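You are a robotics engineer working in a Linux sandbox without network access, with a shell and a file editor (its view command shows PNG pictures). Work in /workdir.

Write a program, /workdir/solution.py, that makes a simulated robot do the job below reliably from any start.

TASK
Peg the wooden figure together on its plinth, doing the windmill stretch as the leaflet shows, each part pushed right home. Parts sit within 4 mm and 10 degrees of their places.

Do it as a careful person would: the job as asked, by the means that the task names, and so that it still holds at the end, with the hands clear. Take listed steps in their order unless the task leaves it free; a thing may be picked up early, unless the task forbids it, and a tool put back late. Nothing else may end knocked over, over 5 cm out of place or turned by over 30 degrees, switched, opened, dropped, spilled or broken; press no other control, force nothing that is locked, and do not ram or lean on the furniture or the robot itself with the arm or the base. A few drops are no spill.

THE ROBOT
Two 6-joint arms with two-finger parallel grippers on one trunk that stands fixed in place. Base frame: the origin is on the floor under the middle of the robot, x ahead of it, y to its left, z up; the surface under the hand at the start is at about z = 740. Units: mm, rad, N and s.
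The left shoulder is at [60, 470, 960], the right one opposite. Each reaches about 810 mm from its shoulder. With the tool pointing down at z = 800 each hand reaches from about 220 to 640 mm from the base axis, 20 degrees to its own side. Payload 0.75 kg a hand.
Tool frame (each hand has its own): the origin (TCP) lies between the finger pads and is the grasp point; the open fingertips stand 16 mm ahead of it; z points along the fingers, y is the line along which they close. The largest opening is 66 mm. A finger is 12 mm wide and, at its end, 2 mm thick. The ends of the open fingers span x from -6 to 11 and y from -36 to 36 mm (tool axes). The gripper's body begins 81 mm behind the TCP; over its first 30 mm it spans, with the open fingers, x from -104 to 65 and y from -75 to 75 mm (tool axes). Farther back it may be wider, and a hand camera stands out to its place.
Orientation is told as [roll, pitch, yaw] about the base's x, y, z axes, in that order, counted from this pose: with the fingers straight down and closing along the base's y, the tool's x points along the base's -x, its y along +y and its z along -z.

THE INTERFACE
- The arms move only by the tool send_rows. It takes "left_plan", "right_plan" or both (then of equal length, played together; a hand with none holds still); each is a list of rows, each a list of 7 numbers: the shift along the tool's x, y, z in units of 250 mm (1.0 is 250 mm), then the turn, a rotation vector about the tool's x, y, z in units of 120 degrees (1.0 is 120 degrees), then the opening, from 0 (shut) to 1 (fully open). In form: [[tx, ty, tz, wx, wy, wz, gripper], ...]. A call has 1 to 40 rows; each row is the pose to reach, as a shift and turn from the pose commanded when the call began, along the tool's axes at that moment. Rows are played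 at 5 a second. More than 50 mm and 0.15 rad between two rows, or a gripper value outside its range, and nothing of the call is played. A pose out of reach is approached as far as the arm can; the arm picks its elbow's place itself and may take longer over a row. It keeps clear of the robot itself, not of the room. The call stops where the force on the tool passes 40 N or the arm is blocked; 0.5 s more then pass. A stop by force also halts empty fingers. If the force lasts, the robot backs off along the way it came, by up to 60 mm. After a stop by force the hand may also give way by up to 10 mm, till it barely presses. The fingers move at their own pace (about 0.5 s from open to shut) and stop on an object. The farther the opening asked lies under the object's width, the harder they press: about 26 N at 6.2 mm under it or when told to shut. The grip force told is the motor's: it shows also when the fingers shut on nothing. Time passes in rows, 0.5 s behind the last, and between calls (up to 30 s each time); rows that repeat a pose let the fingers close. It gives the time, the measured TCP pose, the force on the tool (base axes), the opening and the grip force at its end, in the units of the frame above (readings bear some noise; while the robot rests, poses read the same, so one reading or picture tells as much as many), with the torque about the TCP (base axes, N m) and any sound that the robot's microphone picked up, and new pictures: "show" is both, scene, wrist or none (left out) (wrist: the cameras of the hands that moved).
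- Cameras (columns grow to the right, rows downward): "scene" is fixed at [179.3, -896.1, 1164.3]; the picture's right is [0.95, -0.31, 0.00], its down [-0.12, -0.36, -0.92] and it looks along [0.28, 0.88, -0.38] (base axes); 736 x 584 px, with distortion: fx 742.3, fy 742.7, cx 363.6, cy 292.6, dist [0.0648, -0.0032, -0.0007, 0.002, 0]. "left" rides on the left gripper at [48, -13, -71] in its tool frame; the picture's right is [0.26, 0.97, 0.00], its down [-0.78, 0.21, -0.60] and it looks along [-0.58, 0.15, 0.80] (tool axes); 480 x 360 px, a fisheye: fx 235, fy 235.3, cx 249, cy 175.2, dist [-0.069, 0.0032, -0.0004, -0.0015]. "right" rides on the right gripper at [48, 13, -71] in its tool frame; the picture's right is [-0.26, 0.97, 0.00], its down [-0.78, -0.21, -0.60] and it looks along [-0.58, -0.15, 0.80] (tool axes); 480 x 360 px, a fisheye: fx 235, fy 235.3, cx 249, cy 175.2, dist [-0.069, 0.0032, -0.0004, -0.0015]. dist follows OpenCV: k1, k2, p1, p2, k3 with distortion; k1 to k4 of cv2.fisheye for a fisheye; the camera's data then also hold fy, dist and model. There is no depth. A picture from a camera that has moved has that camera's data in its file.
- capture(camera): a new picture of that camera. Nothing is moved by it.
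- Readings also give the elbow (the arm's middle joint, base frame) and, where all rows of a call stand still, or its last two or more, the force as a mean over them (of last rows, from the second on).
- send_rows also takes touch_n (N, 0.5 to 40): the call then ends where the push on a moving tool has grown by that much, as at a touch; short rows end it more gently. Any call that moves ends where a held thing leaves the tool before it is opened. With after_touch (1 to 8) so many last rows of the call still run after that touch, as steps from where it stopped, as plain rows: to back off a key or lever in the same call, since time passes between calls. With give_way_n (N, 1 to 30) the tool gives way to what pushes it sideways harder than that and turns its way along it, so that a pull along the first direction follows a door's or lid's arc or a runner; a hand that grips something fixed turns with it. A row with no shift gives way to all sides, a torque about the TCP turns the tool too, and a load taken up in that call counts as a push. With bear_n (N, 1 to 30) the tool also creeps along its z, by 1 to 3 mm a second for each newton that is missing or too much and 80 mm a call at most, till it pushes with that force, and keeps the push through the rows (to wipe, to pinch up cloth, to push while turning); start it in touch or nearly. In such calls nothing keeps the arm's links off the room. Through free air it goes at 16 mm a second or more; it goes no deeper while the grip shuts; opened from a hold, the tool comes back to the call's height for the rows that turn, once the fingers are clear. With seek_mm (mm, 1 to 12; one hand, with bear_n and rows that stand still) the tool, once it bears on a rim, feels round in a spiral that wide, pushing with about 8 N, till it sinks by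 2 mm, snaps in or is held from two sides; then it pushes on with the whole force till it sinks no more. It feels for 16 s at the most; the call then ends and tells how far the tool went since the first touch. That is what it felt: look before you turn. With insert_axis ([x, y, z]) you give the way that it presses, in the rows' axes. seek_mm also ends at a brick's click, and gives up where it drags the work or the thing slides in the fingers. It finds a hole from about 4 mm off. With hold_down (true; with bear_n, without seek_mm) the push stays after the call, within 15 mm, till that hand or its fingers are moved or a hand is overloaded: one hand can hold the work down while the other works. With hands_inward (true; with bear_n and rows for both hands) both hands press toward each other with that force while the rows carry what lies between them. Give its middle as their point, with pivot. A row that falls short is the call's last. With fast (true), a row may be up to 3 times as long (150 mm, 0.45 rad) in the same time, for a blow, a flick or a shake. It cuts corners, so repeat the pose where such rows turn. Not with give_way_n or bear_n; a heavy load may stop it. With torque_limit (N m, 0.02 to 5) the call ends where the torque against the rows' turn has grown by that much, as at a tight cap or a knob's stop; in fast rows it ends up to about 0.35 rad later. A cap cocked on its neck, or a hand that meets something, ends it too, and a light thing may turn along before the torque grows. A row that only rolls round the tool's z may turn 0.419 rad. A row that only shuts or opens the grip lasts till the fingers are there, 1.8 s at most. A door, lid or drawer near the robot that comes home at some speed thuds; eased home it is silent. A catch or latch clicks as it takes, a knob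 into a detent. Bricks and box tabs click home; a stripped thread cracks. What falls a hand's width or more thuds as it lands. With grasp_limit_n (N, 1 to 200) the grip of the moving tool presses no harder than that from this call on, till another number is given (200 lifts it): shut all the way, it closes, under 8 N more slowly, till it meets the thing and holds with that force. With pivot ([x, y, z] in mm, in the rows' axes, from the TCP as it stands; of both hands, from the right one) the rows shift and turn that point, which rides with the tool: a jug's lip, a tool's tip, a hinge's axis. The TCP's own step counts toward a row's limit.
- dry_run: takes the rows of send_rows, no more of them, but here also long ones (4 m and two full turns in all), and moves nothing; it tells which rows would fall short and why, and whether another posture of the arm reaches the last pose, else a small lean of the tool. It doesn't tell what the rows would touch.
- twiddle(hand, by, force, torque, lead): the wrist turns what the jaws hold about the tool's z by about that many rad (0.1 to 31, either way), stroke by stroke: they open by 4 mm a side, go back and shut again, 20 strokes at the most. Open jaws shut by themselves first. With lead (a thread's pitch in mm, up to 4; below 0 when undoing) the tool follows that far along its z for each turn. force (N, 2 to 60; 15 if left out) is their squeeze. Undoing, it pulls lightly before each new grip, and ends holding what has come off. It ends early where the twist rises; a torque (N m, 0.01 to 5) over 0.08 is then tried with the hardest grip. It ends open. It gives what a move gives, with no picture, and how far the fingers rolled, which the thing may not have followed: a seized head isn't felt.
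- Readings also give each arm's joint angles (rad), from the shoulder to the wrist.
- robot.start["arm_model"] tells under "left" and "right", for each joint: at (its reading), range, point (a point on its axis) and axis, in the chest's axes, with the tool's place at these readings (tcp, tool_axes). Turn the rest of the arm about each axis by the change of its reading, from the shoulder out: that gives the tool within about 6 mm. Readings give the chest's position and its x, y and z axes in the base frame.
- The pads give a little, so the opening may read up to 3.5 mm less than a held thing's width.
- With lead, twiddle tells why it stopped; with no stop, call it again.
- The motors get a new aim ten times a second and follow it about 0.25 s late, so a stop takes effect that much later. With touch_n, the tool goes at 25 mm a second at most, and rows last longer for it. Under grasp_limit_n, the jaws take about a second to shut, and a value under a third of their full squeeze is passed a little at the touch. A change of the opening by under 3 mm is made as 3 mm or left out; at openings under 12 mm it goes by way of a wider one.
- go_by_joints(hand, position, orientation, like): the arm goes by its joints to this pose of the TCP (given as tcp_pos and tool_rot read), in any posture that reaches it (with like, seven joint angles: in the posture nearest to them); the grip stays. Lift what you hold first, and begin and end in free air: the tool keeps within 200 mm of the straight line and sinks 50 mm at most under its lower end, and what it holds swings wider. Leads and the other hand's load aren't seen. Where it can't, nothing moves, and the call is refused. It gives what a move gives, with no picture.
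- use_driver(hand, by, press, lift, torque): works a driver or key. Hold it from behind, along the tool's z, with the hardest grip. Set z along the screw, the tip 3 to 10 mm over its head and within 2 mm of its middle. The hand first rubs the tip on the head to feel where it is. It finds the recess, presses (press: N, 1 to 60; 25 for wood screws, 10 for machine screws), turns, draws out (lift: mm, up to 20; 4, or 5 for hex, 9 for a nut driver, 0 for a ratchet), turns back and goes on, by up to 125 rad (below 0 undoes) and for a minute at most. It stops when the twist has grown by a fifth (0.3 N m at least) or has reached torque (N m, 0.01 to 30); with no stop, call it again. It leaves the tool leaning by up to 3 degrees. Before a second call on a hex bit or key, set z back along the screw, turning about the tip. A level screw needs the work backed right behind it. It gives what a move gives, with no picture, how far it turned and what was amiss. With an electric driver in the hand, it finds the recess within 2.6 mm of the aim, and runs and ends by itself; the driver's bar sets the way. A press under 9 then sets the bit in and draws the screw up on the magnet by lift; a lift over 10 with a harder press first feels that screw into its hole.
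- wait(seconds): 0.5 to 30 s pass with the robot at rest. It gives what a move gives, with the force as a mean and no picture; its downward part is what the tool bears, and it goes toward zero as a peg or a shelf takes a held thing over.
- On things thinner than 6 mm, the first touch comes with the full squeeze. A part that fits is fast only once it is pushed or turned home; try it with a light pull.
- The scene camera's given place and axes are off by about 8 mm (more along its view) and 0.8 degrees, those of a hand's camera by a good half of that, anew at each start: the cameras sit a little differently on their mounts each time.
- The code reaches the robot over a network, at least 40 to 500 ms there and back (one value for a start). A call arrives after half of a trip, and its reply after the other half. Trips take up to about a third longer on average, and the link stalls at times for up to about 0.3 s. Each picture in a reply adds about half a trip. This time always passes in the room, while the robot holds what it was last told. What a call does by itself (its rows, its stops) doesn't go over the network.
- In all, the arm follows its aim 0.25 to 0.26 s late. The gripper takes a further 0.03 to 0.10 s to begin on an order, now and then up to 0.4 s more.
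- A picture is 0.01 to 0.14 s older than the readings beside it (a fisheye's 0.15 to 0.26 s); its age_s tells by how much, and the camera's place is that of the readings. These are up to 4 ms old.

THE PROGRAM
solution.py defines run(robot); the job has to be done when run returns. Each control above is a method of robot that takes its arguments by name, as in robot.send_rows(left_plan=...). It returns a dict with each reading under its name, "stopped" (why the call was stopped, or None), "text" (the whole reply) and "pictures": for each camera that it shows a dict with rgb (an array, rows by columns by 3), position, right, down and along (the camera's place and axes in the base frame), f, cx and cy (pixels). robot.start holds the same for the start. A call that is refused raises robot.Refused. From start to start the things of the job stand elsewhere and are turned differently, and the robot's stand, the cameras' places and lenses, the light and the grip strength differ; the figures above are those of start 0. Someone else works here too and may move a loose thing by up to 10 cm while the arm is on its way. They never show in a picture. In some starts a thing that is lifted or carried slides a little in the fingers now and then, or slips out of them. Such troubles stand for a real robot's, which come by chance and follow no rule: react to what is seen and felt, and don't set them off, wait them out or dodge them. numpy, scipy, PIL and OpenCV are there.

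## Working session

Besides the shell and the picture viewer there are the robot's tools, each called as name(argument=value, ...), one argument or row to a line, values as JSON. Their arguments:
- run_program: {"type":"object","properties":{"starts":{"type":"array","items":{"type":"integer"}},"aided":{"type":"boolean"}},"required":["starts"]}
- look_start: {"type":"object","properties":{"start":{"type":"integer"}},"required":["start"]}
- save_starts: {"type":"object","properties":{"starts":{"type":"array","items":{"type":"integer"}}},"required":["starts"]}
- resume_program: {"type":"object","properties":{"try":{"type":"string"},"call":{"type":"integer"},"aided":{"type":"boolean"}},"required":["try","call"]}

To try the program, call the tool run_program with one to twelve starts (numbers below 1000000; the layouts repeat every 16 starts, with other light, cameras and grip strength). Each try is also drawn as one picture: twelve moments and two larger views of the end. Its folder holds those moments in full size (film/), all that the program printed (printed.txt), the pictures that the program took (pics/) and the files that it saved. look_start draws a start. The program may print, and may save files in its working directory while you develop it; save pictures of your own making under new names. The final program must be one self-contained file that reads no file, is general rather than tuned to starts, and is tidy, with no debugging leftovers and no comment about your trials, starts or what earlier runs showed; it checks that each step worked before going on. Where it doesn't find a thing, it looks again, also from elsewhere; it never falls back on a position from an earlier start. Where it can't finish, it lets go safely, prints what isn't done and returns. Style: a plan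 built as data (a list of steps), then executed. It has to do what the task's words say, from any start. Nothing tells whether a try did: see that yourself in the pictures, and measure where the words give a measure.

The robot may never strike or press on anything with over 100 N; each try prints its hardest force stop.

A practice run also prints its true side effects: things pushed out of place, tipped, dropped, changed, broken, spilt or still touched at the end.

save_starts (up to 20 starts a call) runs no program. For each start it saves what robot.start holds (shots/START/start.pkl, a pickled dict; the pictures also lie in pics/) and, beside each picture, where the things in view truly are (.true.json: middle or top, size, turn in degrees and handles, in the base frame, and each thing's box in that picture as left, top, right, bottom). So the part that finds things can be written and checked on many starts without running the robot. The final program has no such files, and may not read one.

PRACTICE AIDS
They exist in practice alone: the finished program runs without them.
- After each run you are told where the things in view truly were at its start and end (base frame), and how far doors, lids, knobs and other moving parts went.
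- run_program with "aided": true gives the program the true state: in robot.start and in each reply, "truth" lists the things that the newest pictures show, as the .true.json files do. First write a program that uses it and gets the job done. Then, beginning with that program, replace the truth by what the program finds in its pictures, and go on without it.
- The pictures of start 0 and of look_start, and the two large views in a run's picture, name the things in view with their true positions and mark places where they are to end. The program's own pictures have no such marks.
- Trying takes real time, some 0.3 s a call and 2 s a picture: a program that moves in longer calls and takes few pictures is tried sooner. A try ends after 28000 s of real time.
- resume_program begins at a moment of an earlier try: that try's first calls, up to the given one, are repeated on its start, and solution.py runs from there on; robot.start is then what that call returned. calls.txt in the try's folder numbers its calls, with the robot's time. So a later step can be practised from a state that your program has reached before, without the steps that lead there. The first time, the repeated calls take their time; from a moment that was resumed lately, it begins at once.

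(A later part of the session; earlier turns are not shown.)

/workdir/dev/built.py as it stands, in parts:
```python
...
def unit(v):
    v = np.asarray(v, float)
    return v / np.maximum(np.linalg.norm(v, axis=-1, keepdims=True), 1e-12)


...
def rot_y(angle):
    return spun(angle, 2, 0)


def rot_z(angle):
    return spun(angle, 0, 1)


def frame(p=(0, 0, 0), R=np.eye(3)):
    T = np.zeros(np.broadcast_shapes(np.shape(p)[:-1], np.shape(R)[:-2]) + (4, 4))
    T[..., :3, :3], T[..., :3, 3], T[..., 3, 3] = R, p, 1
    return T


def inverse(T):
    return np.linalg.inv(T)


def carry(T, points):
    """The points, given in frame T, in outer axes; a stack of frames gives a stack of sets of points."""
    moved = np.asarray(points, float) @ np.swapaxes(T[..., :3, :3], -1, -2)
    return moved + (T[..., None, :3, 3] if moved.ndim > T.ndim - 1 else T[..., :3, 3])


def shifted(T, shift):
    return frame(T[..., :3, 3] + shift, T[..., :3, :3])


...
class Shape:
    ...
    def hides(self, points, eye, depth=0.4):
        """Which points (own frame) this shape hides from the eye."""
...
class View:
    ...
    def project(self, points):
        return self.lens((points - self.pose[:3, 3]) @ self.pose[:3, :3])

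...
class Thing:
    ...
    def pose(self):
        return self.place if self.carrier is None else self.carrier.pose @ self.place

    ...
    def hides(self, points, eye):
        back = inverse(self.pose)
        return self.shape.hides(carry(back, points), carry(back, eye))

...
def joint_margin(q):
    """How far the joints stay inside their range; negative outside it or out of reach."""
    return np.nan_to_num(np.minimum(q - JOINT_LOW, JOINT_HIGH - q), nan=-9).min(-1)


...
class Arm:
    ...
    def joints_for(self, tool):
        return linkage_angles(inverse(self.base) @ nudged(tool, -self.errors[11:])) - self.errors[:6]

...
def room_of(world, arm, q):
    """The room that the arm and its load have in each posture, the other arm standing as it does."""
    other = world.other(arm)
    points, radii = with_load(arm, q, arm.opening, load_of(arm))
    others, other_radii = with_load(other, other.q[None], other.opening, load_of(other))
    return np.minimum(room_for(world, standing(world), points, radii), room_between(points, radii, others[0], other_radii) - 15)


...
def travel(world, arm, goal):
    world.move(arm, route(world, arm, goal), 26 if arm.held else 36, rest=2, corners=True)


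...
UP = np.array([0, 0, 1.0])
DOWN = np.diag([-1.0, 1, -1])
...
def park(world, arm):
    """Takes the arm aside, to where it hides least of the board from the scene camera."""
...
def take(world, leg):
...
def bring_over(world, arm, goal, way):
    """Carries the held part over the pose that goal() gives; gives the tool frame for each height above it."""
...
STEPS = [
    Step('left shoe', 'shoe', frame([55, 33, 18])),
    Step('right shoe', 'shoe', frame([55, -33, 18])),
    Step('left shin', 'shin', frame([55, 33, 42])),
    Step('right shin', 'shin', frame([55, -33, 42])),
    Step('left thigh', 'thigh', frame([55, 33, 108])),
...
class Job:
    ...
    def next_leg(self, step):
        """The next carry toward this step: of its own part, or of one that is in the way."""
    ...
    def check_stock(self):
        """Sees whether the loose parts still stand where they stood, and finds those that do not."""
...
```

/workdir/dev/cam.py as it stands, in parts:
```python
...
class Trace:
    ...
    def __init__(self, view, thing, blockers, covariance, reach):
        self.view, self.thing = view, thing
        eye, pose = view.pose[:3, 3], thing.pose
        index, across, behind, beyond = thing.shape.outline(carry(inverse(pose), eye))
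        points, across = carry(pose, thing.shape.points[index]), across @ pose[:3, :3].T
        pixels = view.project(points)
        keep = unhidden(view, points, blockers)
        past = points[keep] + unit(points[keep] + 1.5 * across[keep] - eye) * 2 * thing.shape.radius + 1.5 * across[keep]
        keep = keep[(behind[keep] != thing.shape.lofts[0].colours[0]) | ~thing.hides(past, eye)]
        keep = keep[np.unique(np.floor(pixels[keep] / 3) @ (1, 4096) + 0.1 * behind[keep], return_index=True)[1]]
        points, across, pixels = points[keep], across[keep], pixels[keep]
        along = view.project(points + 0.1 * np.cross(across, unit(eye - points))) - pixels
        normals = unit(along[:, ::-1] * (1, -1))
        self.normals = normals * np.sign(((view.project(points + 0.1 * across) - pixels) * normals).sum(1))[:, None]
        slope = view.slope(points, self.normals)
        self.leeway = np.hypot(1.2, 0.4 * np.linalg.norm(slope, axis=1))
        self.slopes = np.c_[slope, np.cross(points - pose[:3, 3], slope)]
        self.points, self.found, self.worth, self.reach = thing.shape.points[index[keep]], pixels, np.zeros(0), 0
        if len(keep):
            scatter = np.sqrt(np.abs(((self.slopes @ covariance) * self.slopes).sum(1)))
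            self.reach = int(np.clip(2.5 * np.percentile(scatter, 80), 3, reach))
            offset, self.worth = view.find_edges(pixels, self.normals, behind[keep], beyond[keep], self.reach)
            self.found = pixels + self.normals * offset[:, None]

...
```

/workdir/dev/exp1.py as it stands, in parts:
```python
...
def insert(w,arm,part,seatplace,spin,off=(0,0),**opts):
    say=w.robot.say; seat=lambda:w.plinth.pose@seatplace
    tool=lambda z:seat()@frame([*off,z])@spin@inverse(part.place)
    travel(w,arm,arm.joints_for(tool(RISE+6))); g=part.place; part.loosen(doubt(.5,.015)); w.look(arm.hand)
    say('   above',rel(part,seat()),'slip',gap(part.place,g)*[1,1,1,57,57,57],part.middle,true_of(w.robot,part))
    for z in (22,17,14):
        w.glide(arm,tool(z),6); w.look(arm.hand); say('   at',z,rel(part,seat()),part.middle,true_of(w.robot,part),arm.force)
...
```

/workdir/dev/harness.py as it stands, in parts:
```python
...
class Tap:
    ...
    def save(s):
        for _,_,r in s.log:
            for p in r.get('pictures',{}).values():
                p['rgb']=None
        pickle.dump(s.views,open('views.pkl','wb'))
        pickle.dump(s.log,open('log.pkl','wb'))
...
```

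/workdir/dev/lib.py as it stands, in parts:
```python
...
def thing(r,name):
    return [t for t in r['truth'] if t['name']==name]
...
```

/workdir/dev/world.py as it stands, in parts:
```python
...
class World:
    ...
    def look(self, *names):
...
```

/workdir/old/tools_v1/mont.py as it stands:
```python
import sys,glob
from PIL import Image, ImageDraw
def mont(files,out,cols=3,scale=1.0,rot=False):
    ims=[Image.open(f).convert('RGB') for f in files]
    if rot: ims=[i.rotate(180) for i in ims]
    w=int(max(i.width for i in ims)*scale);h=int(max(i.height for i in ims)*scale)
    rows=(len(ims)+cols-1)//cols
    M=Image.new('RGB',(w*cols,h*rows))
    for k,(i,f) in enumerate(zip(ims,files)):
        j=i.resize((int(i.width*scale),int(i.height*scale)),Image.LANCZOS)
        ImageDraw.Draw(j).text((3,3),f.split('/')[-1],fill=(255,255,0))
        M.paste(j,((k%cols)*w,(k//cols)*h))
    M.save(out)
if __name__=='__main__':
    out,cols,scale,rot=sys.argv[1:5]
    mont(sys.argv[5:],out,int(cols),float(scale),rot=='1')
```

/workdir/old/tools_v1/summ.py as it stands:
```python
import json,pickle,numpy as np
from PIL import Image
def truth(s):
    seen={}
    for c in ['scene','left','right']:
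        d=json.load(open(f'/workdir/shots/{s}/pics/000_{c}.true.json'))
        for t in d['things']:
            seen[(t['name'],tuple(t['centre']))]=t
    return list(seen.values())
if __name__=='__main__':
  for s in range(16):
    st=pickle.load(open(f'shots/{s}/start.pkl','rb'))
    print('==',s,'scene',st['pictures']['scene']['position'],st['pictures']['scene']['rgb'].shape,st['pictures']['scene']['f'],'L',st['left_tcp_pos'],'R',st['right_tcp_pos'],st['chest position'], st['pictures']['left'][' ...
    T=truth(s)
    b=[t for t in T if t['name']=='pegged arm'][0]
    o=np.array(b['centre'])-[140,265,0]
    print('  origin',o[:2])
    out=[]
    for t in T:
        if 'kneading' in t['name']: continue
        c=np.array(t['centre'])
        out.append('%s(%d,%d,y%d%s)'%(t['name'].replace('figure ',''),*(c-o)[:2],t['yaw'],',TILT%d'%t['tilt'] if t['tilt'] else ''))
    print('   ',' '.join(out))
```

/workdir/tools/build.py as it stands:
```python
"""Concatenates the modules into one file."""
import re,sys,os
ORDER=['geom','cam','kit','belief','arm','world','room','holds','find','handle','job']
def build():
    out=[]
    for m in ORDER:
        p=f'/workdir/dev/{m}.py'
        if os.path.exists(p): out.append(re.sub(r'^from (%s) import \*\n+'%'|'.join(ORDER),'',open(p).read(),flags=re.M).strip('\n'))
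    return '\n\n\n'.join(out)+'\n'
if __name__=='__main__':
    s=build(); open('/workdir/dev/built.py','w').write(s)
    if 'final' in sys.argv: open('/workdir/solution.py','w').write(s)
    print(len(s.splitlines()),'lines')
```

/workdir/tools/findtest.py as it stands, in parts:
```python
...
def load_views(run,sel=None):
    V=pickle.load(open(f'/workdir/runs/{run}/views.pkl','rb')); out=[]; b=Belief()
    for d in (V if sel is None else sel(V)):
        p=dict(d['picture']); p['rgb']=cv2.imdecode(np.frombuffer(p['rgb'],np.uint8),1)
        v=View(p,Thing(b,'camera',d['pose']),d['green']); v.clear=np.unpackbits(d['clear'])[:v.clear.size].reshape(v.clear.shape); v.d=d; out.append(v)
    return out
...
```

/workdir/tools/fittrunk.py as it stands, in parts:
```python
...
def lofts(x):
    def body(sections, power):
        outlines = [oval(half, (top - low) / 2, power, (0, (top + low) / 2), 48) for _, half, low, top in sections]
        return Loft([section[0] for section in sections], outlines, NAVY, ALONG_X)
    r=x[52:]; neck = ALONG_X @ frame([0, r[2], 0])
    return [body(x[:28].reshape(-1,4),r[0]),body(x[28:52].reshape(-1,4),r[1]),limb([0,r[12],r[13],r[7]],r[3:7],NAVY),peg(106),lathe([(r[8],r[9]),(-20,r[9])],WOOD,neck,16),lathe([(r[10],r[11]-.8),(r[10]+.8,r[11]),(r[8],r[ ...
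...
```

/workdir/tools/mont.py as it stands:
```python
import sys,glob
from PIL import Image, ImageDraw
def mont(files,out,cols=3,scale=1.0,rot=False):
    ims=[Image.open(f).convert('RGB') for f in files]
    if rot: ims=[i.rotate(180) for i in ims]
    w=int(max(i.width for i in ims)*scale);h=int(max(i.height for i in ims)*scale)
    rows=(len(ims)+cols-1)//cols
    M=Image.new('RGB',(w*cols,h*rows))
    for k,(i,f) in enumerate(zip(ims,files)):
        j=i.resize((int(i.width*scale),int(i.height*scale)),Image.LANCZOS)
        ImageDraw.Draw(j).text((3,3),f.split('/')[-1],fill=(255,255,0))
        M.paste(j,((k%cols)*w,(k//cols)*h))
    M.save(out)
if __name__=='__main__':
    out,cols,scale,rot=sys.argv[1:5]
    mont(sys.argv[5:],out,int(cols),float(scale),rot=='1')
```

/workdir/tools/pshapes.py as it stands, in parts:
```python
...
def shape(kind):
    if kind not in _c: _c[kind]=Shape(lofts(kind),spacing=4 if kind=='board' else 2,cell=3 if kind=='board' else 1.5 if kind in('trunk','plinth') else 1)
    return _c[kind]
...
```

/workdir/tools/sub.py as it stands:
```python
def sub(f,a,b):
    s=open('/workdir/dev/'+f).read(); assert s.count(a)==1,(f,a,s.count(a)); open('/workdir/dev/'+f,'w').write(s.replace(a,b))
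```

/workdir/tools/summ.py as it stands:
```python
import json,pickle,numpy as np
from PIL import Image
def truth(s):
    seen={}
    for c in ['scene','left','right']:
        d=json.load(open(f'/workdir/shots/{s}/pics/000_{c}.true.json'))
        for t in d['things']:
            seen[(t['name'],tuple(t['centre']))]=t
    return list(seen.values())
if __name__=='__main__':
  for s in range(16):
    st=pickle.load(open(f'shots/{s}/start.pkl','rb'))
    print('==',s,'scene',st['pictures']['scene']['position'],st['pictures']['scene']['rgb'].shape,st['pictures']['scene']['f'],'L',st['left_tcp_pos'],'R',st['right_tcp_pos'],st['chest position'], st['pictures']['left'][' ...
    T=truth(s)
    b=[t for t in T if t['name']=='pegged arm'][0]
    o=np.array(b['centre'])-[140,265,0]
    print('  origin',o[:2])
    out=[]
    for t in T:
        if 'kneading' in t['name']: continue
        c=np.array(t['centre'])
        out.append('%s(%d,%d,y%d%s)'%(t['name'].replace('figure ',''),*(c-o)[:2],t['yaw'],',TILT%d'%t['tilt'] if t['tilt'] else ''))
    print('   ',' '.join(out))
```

```bash
cd /workdir && python3 - <<'E'
import sys; sys.path.insert(0,'tools')
from sub import sub
sub('cam.py','''keep = keep[(behind[keep] != thing.shape.lofts[0].colours[0]) | ~thing.hides(past, eye)]''','''keep = keep[(behind[keep] != thing.shape.lofts[0].colours[0]) | (beyond[keep] >= 0) | ~thing.hides(past, eye)]''')
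E
cat > dev/hook.py <<'E'
step=STEPS[-1]; job.check_stock()
trunk=[p for s,p in job.built.items() if s.kind=='trunk'][0]
neck=(world.plinth.pose@step.place)[:3,3]+(-8,0,0)
def look_from(arm,target,heading,slant,far):
    for dh in (0,10,-10,20,-20):
      for ds in (0,-8,-16,-24):
        h,s=np.radians([heading+dh,slant+ds]); way=rot_z(h)@rot_y(-s)@-UP
        for lean in (0.3,0.15,0.45,0):
            R=rot_z(h)@rot_y(-lean-s+0.0)@DOWN
            q=arm.joints_for(frame(target-way*far-R@arm.camera.place[:3,3],R))
            if joint_margin(q)>0.02 and room_of(world,arm,q[None])[0]>14:
                travel(world,arm,q); world.look(arm.hand); world.look(arm.hand,'scene'); tap.say('RESULT view',arm.hand,heading+dh,slant+ds,far); return
    tap.say('RESULT none',arm.hand,heading,slant,far)
R,L=world.arms['right'],world.arms['left']
for h,s,f in ((90,85,150),(70,70,140),(50,80,150),(90,50,140)): look_from(R,neck,h,s,f)
park(world,R)
for h,s,f in ((-90,85,150),(-70,70,140),(-55,85,150)): look_from(L,neck,h,s,f)
park(world,L)
leg=job.next_leg(step); take(world,leg); arm=leg.arm; part=leg.part
def seat(): return shifted(world.plinth.pose@step.place,(-20,0,0))
tool=bring_over(world,arm,seat,seat()[:3,2])
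for h,s,f in ((-90,85,140),(-110,85,150),(-80,60,140)): look_from(L,part.pose[:3,3],h,s,f)
E
python3 tools/build.py; cat tools/fittrunk.py | head -60
```

```text
1866 lines
import sys; sys.path[:0]=['/workdir/dev','/workdir/tools']
from findtest import *
np.set_printoptions(precision=1)
chest=[(-22.6, 9.5, 44.4, 71.3), (-18, 21.8, 22.8, 90.7), (-6, 25, 17, 95.9), (10, 25.4, 18.6, 97.7),(30, 27.5, 24.5, 95.8), (50, 30.3, 30.1, 93.8), (73.8, 39.9, 40.4, 93)]
seat=[(73, 40.7, 60.1, 90.8), (85, 41.4, 60.4, 90.8), (100, 40.9, 60.2, 88.1), (110, 38.5, 60.4, 84.2),(118, 35.3, 60.4, 79.8), (124.9, 25.3, 60.4, 68.3)]
rest=[3.3,4.3,57.4,15.5,17,18.3,15.8,106.2,-28.8,7.7,-44.8,4,20,87]
x0=np.r_[np.ravel(chest),np.ravel(seat),rest]; sd=np.full(len(x0),1.5); sd[52:54]=.4; sd[-2:]=3
def lofts(x):
    def body(sections, power):
        outlines = [oval(half, (top - low) / 2, power, (0, (top + low) / 2), 48) for _, half, low, top in sections]
        return Loft([section[0] for section in sections], outlines, NAVY, ALONG_X)
    r=x[52:]; neck = ALONG_X @ frame([0, r[2], 0])
    return [body(x[:28].reshape(-1,4),r[0]),body(x[28:52].reshape(-1,4),r[1]),limb([0,r[12],r[13],r[7]],r[3:7],NAVY),peg(106),lathe([(r[8],r[9]),(-20,r[9])],WOOD,neck,16),lathe([(r[10],r[11]-.8),(r[10]+.8,r[11]),(r[8],r[11])],WOOD,neck,16)]
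data=[]
for run in ('015_start18','016_start18','016_start24','017_start18','018_start21','018_start37','019_start37','019_start21','013_start3','013_start7','013_start11'):
    def sel(V):
        V=list({(d['call'],d['camera']):d for d in V}.values()); out=[]
        for d in V:
            if run=='015_start18' and d['call']>327 or run=='017_start18' and d['call']>354: continue
            P=dict(d['things']); T=P.get('trunk',P['board']@frame([50,175,0]) if run[:3]=='013' else None) if 'board' in P else None
            if T is None: continue
            loc=carry(inverse(d['pose']),carry(T,[38,0,58]))
            if np.linalg.norm(loc)<420 and loc[2]/np.linalg.norm(loc)>.7 and all(np.linalg.norm(loc-o[1])>18 or np.linalg.norm(carry(inverse(T),d['pose'][:3,3])-o[2])>18 for o in out): out.append((d,loc,carry(inverse(T),d['pose'][:3,3]))); d['T']=T
        return [o[0] for o in out]
    for v in load_views(run,sel):
        b=Belief(); T=[Thing(b,k,P) for k,P in v.d['things'] if k!='trunk']; nom=T[0].pose@frame([50,175,0])
        on=np.linalg.norm(gap(nom,v.d['T'])[:3])<2
        t=Thing(b,'trunk',nom if on else v.d['T']); data.append([run,v,t,T,np.zeros(6),doubt([.5,.5,.25],.004) if on else doubt(1.5,.02)])
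print(len(data),'views')
x=x0.copy()
for it in range(7):
    sh=Shape(lofts(x),2,1.0); sh.points; D=[]
    for i in range(len(x)):
        y=x.copy(); y[i]+=.05; D.append((Shape(lofts(y),2,1.0,like=sh).points-sh.points)/.05)
    D=np.array(D); from scipy.spatial import cKDTree; kd=cKDTree(sh.points+1e-6*sh.tangents)
    H=np.diag(1/sd**2); g=(x-x0)/sd**2; back=[]; m=n=0
    for run,v,t,T,moved,dev in data:
        t.shape=sh; tr=Trace(v,t,T+[t],np.eye(6)*np.square(doubt(1,.004)),6 if it<4 else 4)
        if len(tr.points)<20: back.append(None); continue
        idx=kd.query(tr.points)[1]; miss=tr.misses(); w=tr.worth/(1+(miss/(tr.leeway*(1.5 if it<4 else .8)))**2)**2/tr.leeway**2; m+=tr.matches(); n+=len(miss)
        A=np.einsum('pnk,nk->np',D[:,idx],tr.slopes[:,:3]@t.pose[:3,:3]); Bm=np.c_[tr.slopes,np.ones(len(miss))]
        W=np.linalg.inv(Bm.T@(Bm*w[:,None])+np.diag(1/np.r_[dev,.3]**2)); C=A.T@(Bm*w[:,None]); gb=Bm.T@(w*miss)+np.r_[moved/dev**2,0]
        H+=A.T@(A*w[:,None])-C@W@C.T; g+=A.T@(w*miss)-C@W@gb; back.append((W,C,gb))
    dx=-np.linalg.solve(H,g); x+=dx
    for d,bk in zip(data,back):
        if bk: s=-(bk[0]@(bk[2]+bk[1].T@dx))[:6]; d[2].correct(s); d[4]+=s
    print(it,m,n,'%.2f'%(m/n),np.abs(dx).max().round(2),flush=True)
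print([tuple(r) for r in x[:28].reshape(-1,4).round(1).tolist()]); print([tuple(r) for r in x[28:52].reshape(-1,4).round(1).tolist()]); print(x[52:].round(2).tolist())
sh=Shape(lofts(x),2,1.0); S=[]
for run,v,t,T,moved,dev in data:
    t.shape=sh; tr=Trace(v,t,T+[t],np.eye(6)*1e-6,3)
    if len(tr.points)>40: S.append(tr.matches()/len(tr.points)); cv2.imwrite('/tmp/o_%.2f_%s_%03d.jpg'%(S[-1],run[:3],v.d['call']),overlay(v,[tr])[...,::-1])
print(np.percentile(S,[0,10,50,90])*100)
```

resume_program(
  try="020_start18",
  call=498,
  aided=true,
)

```text
start 18: the program ran to its end; ended at 814 s after 59 calls; force stops 0; side effects: fig head is still touched; picture: runs/024_start18/film.png
truly, at the start (base frame, mm): toy shoe middle [361.0, -4.0, 766.0], turned 36.0 degrees; toy shoe middle [276.0, -243.0, 766.0], turned -169.0 degrees; figure shin middle [503.0, 110.0, 787.0], turned 5.0 degrees; figure shin middle [337.0, -311.0, 787.0], turned 165.0 degrees; figure thigh middle [392.0, 118.0, 789.0], turned 145.0 degrees; figure thigh middle [424.0, -465.0, 789.0], turned -139.0 degrees; hip block middle [549.0, -339.0, 771.0], turned -111.0 degrees; pegged arm middle [550.0, 90.0, 821.0], turned -90.0 degrees; figure trunk middle [498.0, 0.0, 807.0], turned -90.0 degrees; wristband arm middle [560.0, -430.0, 813.0], turned -90.0 degrees; figure head middle [549.0, -166.0, 780.0], turned 129.0 degrees; weighted plinth middle [410.0, -175.0, 763.0], turned -90.0 degrees; figure kit board middle [435.0, -175.0, 778.0], turned -90.0 degrees; kneading disc middle [320.0, -575.0, 751.0], turned -90.0 degrees; kneading disc middle [438.0, -575.0, 751.0], turned -90.0 degrees; idler gear middle [545.0, -560.0, 750.0], turned -90.0 degrees
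truly, at the end (base frame, mm): toy shoe middle [452.0, -208.0, 784.0], turned -90.0 degrees; toy shoe middle [452.0, -142.0, 784.0], turned -90.0 degrees; figure shin middle [466.0, -208.0, 829.0], turned 169.0 degrees; figure shin middle [466.0, -142.0, 829.0], turned -157.0 degrees; figure thigh middle [466.0, -208.0, 897.0], turned -140.0 degrees; figure thigh middle [466.0, -142.0, 897.0], turned -79.0 degrees; hip block middle [466.0, -175.0, 949.0], turned -90.0 degrees; pegged arm middle [366.0, -175.0, 839.0], turned -83.0 degrees; figure trunk middle [404.0, -175.0, 959.0], turned -90.0 degrees; wristband arm middle [366.0, -175.0, 1071.0], turned -33.0 degrees; figure head middle [247.0, -179.0, 955.0], turned -87.0 degrees; weighted plinth middle [410.0, -175.0, 763.0], turned -90.0 degrees; figure kit board middle [435.0, -175.0, 778.0], turned -90.0 degrees
```

```bash
cd /workdir && grep -E "RESULT|TEXT|STOP|Error|TROUB" runs/024_start18/notes.txt | sed 's/  */ /g; s/RESULT//; s/true//g' | cut -c1-160 | tail -70; ls runs/024_start18/ov | tr '\n' ' '
```

```text
[504]  view right 90 85 150
[508]  view right 70 70 140
[512]  view right 50 80 150
[512]  none right 90 50 140
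[517]  view left -90 85 150
[521]  view left -70 70 140
[525]  view left -55 85 150
[549]  view left -90 85 140
[553]  view left -110 85 150
[557]  view left -80 60 140
499_0.jpg 502_0.jpg 504_0.jpg 504_1.jpg 506_0.jpg 508_0.jpg 508_1.jpg 510_0.jpg 512_0.jpg 512_1.jpg 515_0.jpg 517_0.jpg 517_1.jpg 519_0.jpg 521_0.jpg 521_1.jpg 523_0.jpg 525_0.jpg 525_1.jpg 528_0.jpg 530_0.jpg 532_0.jpg 534_0.jpg 537_0.jpg 541_0.jpg 545_0.jpg 545_1.jpg 547_0.jpg 549_0.jpg 549_1.jpg 551_0.jpg 553_0.jpg 553_1.jpg 555_0.jpg 557_0.jpg 557_1.jpg 
```

```bash
cd /workdir && R=runs/024_start18/ov; python3 - <<'E'
from PIL import Image
R='/workdir/runs/024_start18/ov/'
M=Image.new('RGB',(1500,800))
for k,n in enumerate(['504_0','512_0','517_0','549_0','553_0','557_0']):
    M.paste(Image.open(R+n+'.jpg').crop((250,130,750,530)),((k%3)*500,(k//3)*400))
M.save('/tmp/m.png')
E
```

```text
(no output)
```

View /tmp/m.png

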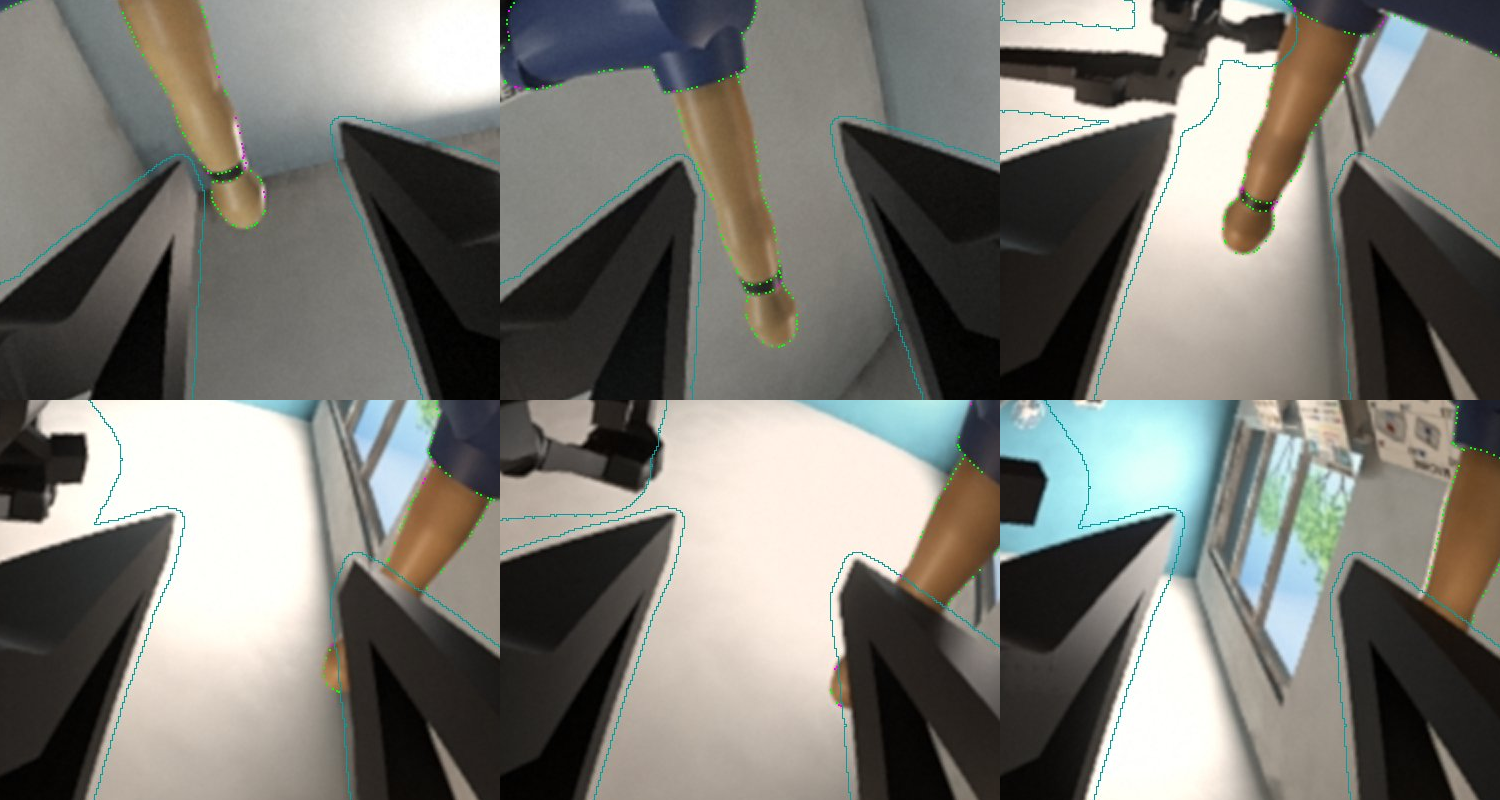

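```bash
cd /workdir && R=runs/024_start18/ov; python3 tools/mont.py /tmp/m.png 3 0.55 1 $R/504_0.jpg $R/508_0.jpg $R/512_0.jpg $R/517_0.jpg $R/521_0.jpg $R/549_0.jpg
```

```text
(no output)
```

View /tmp/m.png

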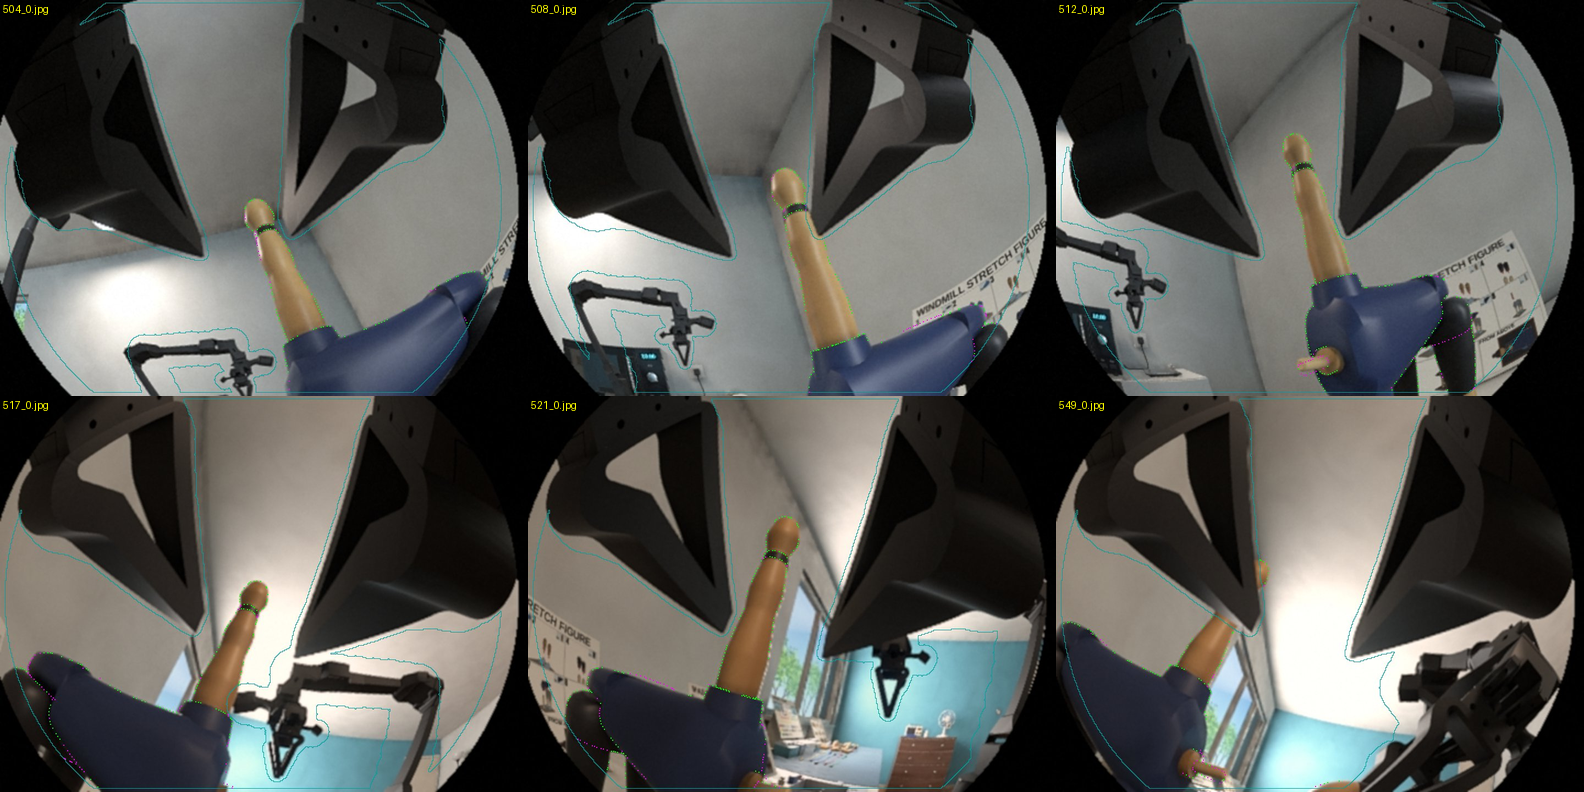

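```bash
cd /workdir && sed -i 's/rot_y(-lean-s+0.0)/rot_y(lean-s)/; s/for lean in (0.3,0.15,0.45,0)/for lean in (0.25,0.15,0.35)/' dev/hook.py
```

```text
(no output)
```

resume_program(
  try="020_start18",
  call=498,
  aided=true,
)

```text
start 18: the program ran to its end; ended at 810 s after 60 calls; force stops 0; side effects: fig head is still touched; picture: runs/025_start18/film.png
truly, at the start (base frame, mm): toy shoe middle [361.0, -4.0, 766.0], turned 36.0 degrees; toy shoe middle [276.0, -243.0, 766.0], turned -169.0 degrees; figure shin middle [503.0, 110.0, 787.0], turned 5.0 degrees; figure shin middle [337.0, -311.0, 787.0], turned 165.0 degrees; figure thigh middle [392.0, 118.0, 789.0], turned 145.0 degrees; figure thigh middle [424.0, -465.0, 789.0], turned -139.0 degrees; hip block middle [549.0, -339.0, 771.0], turned -111.0 degrees; pegged arm middle [550.0, 90.0, 821.0], turned -90.0 degrees; figure trunk middle [498.0, 0.0, 807.0], turned -90.0 degrees; wristband arm middle [560.0, -430.0, 813.0], turned -90.0 degrees; figure head middle [549.0, -166.0, 780.0], turned 129.0 degrees; weighted plinth middle [410.0, -175.0, 763.0], turned -90.0 degrees; figure kit board middle [435.0, -175.0, 778.0], turned -90.0 degrees; kneading disc middle [320.0, -575.0, 751.0], turned -90.0 degrees; kneading disc middle [438.0, -575.0, 751.0], turned -90.0 degrees; idler gear middle [545.0, -560.0, 750.0], turned -90.0 degrees
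truly, at the end (base frame, mm): toy shoe middle [452.0, -208.0, 784.0], turned -90.0 degrees; toy shoe middle [452.0, -142.0, 784.0], turned -90.0 degrees; figure shin middle [466.0, -208.0, 829.0], turned 169.0 degrees; figure shin middle [466.0, -142.0, 829.0], turned -157.0 degrees; figure thigh middle [466.0, -208.0, 897.0], turned -140.0 degrees; figure thigh middle [466.0, -142.0, 897.0], turned -79.0 degrees; hip block middle [466.0, -175.0, 949.0], turned -90.0 degrees; pegged arm middle [366.0, -175.0, 839.0], turned -83.0 degrees; figure trunk middle [404.0, -175.0, 959.0], turned -90.0 degrees; wristband arm middle [366.0, -175.0, 1071.0], turned -33.0 degrees; figure head middle [247.0, -179.0, 957.0], turned -87.0 degrees; weighted plinth middle [410.0, -175.0, 763.0], turned -90.0 degrees; figure kit board middle [435.0, -175.0, 778.0], turned -90.0 degrees
```

```bash
cd /workdir && grep -E "RESULT|TEXT|STOP|Error|TROUB" runs/025_start18/notes.txt | sed 's/  */ /g; s/RESULT//; s/true//g' | cut -c1-160 | tail -70; python3 - <<'E'
from PIL import Image
import re
R='/workdir/runs/025_start18/'
ns=[re.match(r'\[(\d+)',l)[1] for l in open(R+'notes.txt') if 'RESULT view' in l]
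M=Image.new('RGB',(1600,1050))
for k,n in enumerate(ns):
    M.paste(Image.open(R+'ov/'+n+'_0.jpg').crop((300,30,700,380)).rotate(180),((k%4)*400,(k//4)*350))
M.save('/tmp/m.png')
E
```

```text
[503]  view right 90 85 150
[507]  view right 70 70 140
[511]  view right 50 80 150
[511]  none right 90 50 140
[516]  view left -90 85 150
[520]  view left -70 70 140
[524]  view left -55 85 150
[550]  view left -100 85 140
[554]  view left -110 85 150
[558]  view left -100 60 140
```

View /tmp/m.png

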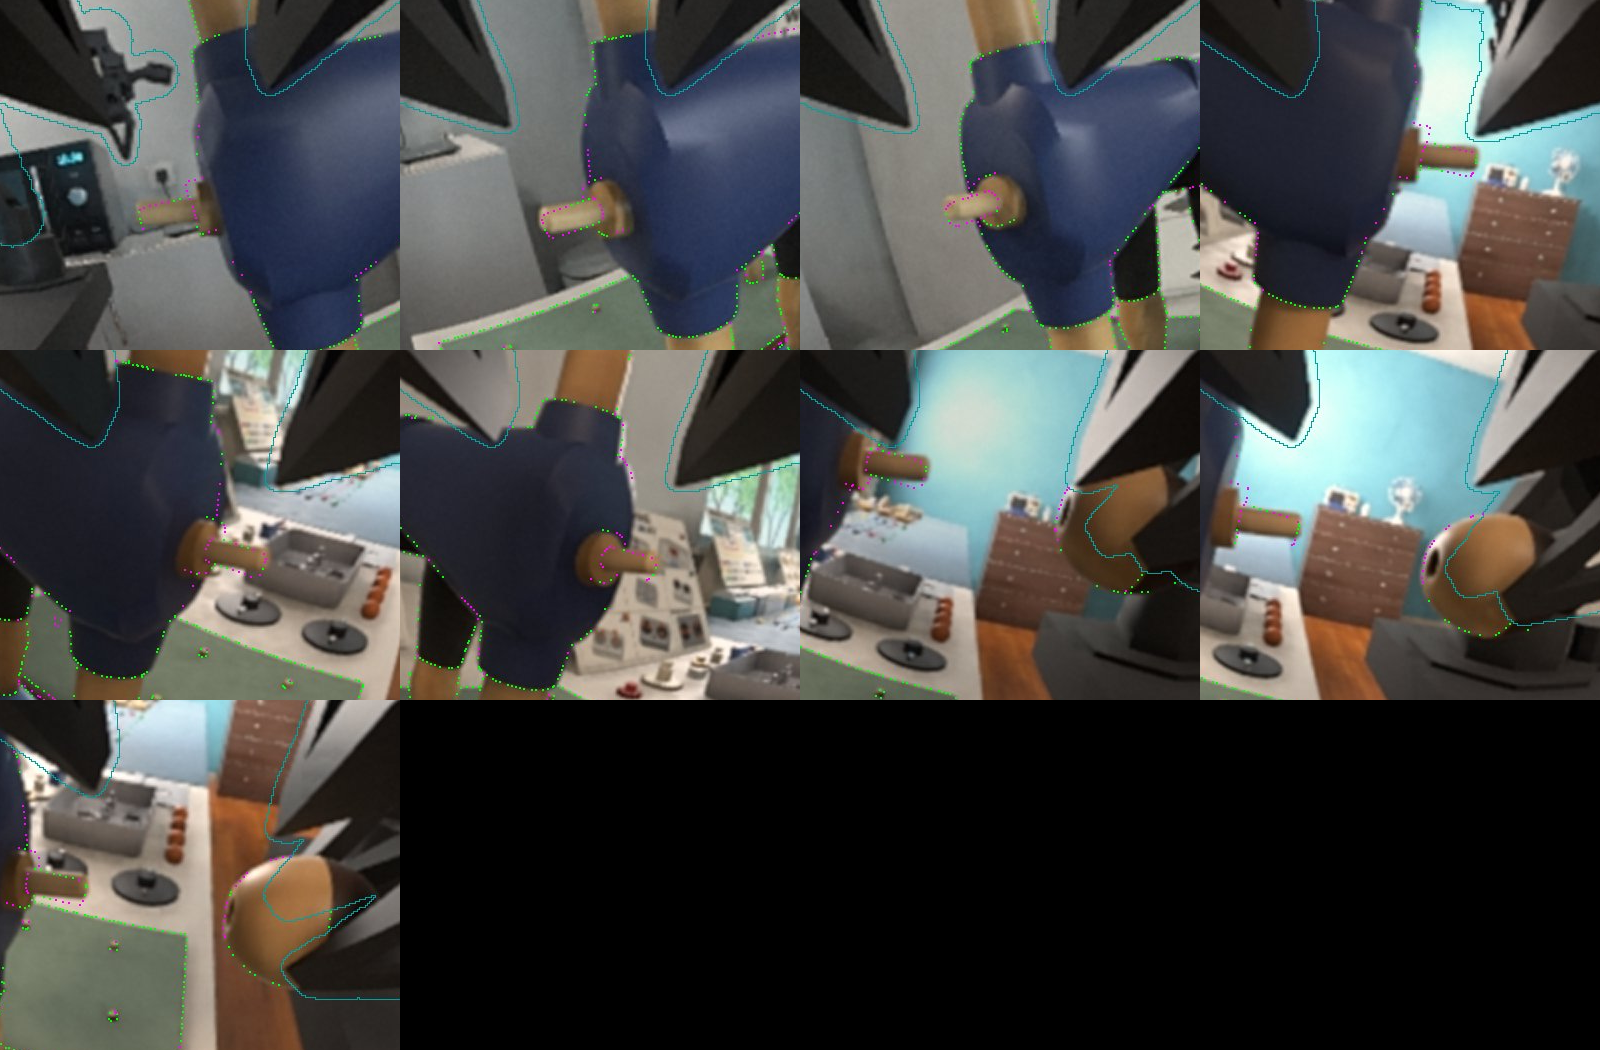

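```bash
cd /workdir && sed -n 1,25p tools/findtest.py; cat > /tmp/neck.py <<'E'
import sys; sys.path[:0]=['/workdir/dev','/workdir/tools']
from findtest import *
from scipy.optimize import minimize
np.set_printoptions(precision=2,suppress=True)
calls=[503,507,511,516,520,524,550,554,558]
V=list(load_views('025_start18',lambda V:[d for d in V if d['call'] in calls and d['camera']!='scene']))
def ring(x,r,z,n=40):
    t=np.arange(n)*2*np.pi/n; return np.c_[np.full(n,x),r*np.cos(t),z+r*np.sin(t)]
ims=[]
P=[float(a) for a in sys.argv[1:]]
z,r,tip,face,R=P
for v in V:
    T=dict(v.d['things'])['trunk']; c=v.project(carry(T,[-32,0,57.5])); s=8; h=26
    M=np.array([[s,0,-s*(c[0]-h)],[0,s,-s*(c[1]-h)]]); im=cv2.warpAffine(v.rgb,M,(2*h*s,2*h*s),flags=cv2.INTER_CUBIC)
    eye=carry(inverse(T),v.pose[:3,3]); a=np.arctan2(eye[2]-z,eye[1])
    pts=[ring(tip,r,z),ring(face,R,z),ring(face,r,z)]+[np.c_[np.linspace(tip,face,12),np.full(12,r*np.cos(a+k)),np.full(12,z+r*np.sin(a+k))] for k in (np.pi/2,-np.pi/2)]
    for u in (v.project(carry(T,np.concatenate(pts)))-c+h)*s: cv2.circle(im,(int(u[0]),int(u[1])),1,(255,0,255),-1)
    ims.append(im[::-1,::-1])
cv2.imwrite('/tmp/m.png',np.vstack([np.hstack(ims[i:i+3]) for i in (0,3,6)])[...,::-1])
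E
python3 /tmp/neck.py 58 3.7 -44.5 -24.5 9
```

```text
import sys; sys.path[:0]=['/workdir/dev','/workdir/tools']
from harness import *
from summ import truth
import glob,ortho
def load_views(run,sel=None):
    V=pickle.load(open(f'/workdir/runs/{run}/views.pkl','rb')); out=[]; b=Belief()
    for d in (V if sel is None else sel(V)):
        p=dict(d['picture']); p['rgb']=cv2.imdecode(np.frombuffer(p['rgb'],np.uint8),1)
        v=View(p,Thing(b,'camera',d['pose']),d['green']); v.clear=np.unpackbits(d['clear'])[:v.clear.size].reshape(v.clear.shape); v.d=d; out.append(v)
    return out
ORDER=['trunk','hip block','pegged arm','wristband arm','thigh','thigh','shin','shin','head','shoe','shoe']
if __name__=='__main__':
  for run in sys.argv[1:]:
    s=int(run.split('start')[1]); T=truth(s%16)
    views=load_views(run,lambda V:[d for d in V if len(d['things'])==2][3:])
    class W: pass
    w=W(); w.rng=np.random.default_rng(0); b=Belief(); w.board,w.plinth=w.things=[Thing(b,k,P) for k,P in views[-1].d['things'][:2]]
    o=[np.array(t['centre'])-[140,265,72] for t in T if t['name']=='pegged arm'][0]; t0=time.time(); out=[]
    for kind in ORDER:
        sure,pose,dev=find_part(w,views,kind,w.things); part=Thing(b,kind,pose); w.things.append(part)
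        P=frame(o)@inverse(w.board.pose)@pose; mid=carry(P,part.shape.centre if kind!='trunk' else [38,0,58.5])
        t=min([t for t in T if KIND.get(t['name'])==kind],key=lambda t:np.linalg.norm(t['centre']-mid))
        yaw=(np.degrees(np.arctan2(P[1,0],P[0,0]))-t['yaw']-90+90)%180-90 if kind=='hip block' else (np.degrees(np.arctan2(P[1,0],P[0,0]))-t['yaw']-90+180)%360-180
        out.append('%s %.2f d%.0f%s%s'%(kind[:5],sure,np.linalg.norm(mid-t['centre']),'' if kind in ROUND else ' y%.0f'%yaw,'' if dev is STANDING and not t['tilt'] else ' T%.0f/%d'%(np.degrees(np.arccos(P[2,2])),t['tilt'])))
    print(run,'%.0fs'%(time.time()-t0),' | '.join(out))
```

View /tmp/m.png

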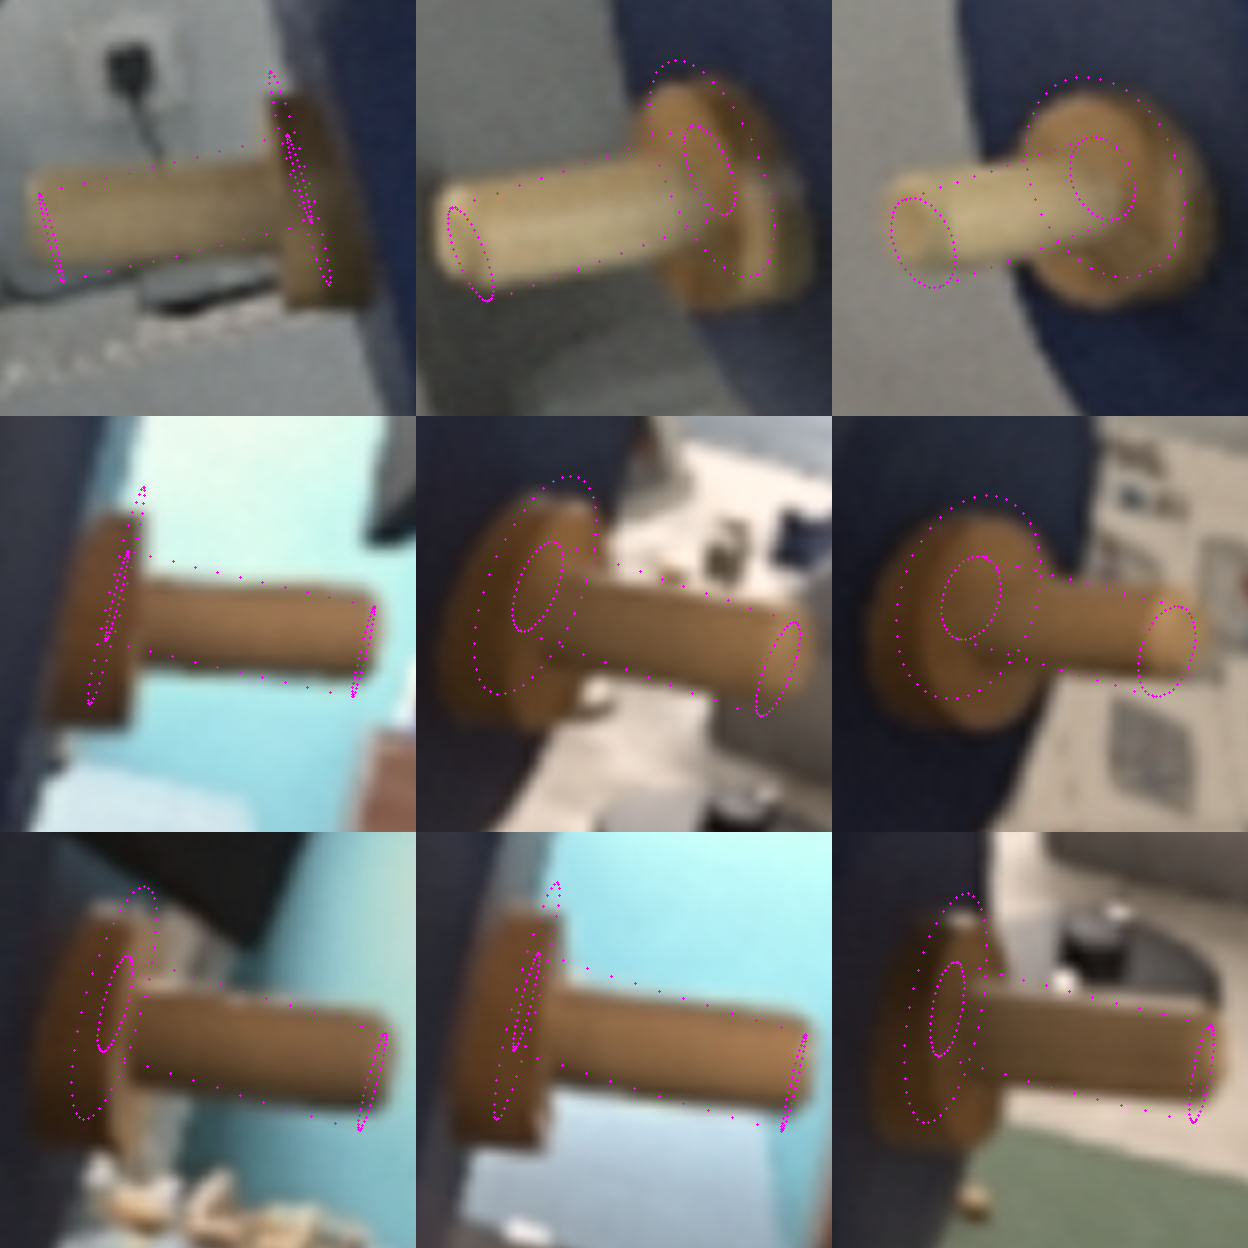

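```bash
cd /workdir && cat > /tmp/neck.py <<'E'
import sys; sys.path[:0]=['/workdir/dev','/workdir/tools']
from findtest import *
from scipy.optimize import minimize
np.set_printoptions(precision=2,suppress=True)
calls=[503,507,511,516,520,524,550,554,558]
V=list({d.d['call']:d for d in load_views('025_start18',lambda V:[d for d in V if d['call'] in calls and d['camera']!='scene'])}.values())
def ring(h,r,t): return np.c_[r*np.cos(t),r*np.sin(t),np.full(len(t),h)]
def parts(P,v):
    x,z,ang,L,r,R,y,yaw=P; T=dict(v.d['things'])['trunk']@frame([x,y,z],rot_z(np.radians(yaw))@rot_y(np.radians(ang-90)))
    eye=carry(inverse(T),v.pose[:3,3]); a=np.arctan2(eye[1],eye[0]); far=a+np.pi+np.linspace(-1,1,9)*.9; out=[]
    for k in (np.pi/2,-np.pi/2):
        d=np.array([np.cos(a+k),np.sin(a+k),0]); p=d*r+np.linspace(6,L-2,14)[:,None]*UP; out.append((p,p+d*.5))
    p=ring(L,r-.9,far); out.append((p,p+.5*UP))
    t=a+np.pi+np.r_[np.linspace(-1.6,-.9,5),np.linspace(.9,1.6,5)]; p=ring(0,R,t); out.append((p,ring(0.3,R+.5,t)))
    return [carry(T,np.concatenate(q)) for q in zip(*out)],T
for v in V: v.f=cv2.GaussianBlur(v.rgb.astype(np.float32),(0,0),.6)
def cost(P,VV=V):
    s=0
    for v in VV:
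        (p,q),_=parts(P,v); u=v.project(p); n=unit(v.project(q)-u)
        f=lambda w:np.stack([ndimage.map_coordinates(v.f[...,c],w.T[::-1],order=1) for c in range(3)],1)
        s-=np.sqrt(np.linalg.norm(f(u+.7*n)-f(u-.7*n),axis=1)).sum()
    return s
P=np.array([-25.8,56,9,20,3.9,9,0,0])
r=minimize(cost,P,method='Powell'); P=r.x; print(P,r.fun)
for sub in (V[:3],V[3:6],V[6:]): print(minimize(lambda p:cost(np.r_[p,0,0],sub),P[:6],method='Powell').x)
ims=[]; t=np.arange(30)*2*np.pi/30
for v in V:
    (p,q),T=parts(P,v); c=v.project(carry(T,[0,0,7])); s=7; h=26
    im=cv2.warpAffine(v.rgb,np.array([[s,0,-s*(c[0]-h)],[0,s,-s*(c[1]-h)]]),(2*h*s,2*h*s),flags=cv2.INTER_CUBIC)
    for u in (v.project(np.r_[p,carry(T,np.r_[ring(0,P[5],t),ring(0,P[4],t)])])-c+h)*s: cv2.circle(im,(int(u[0]),int(u[1])),1,(255,0,255),-1)
    ims.append(im[::-1,::-1])
cv2.imwrite('/tmp/m.png',np.vstack([np.hstack(ims[i:i+3]) for i in (0,3)])[...,::-1])
E
python3 /tmp/neck.py
```

```text
[-26.35  56.12  10.41  19.53   3.92   9.3   -0.13   1.04] -3065.4836
[-26.35  56.26  10.22  19.69   3.93   9.25]
[-26.63  55.98  10.33  19.21   3.74   9.3 ]
[-26.32  56.22  10.29  19.38   3.93   9.32]
```

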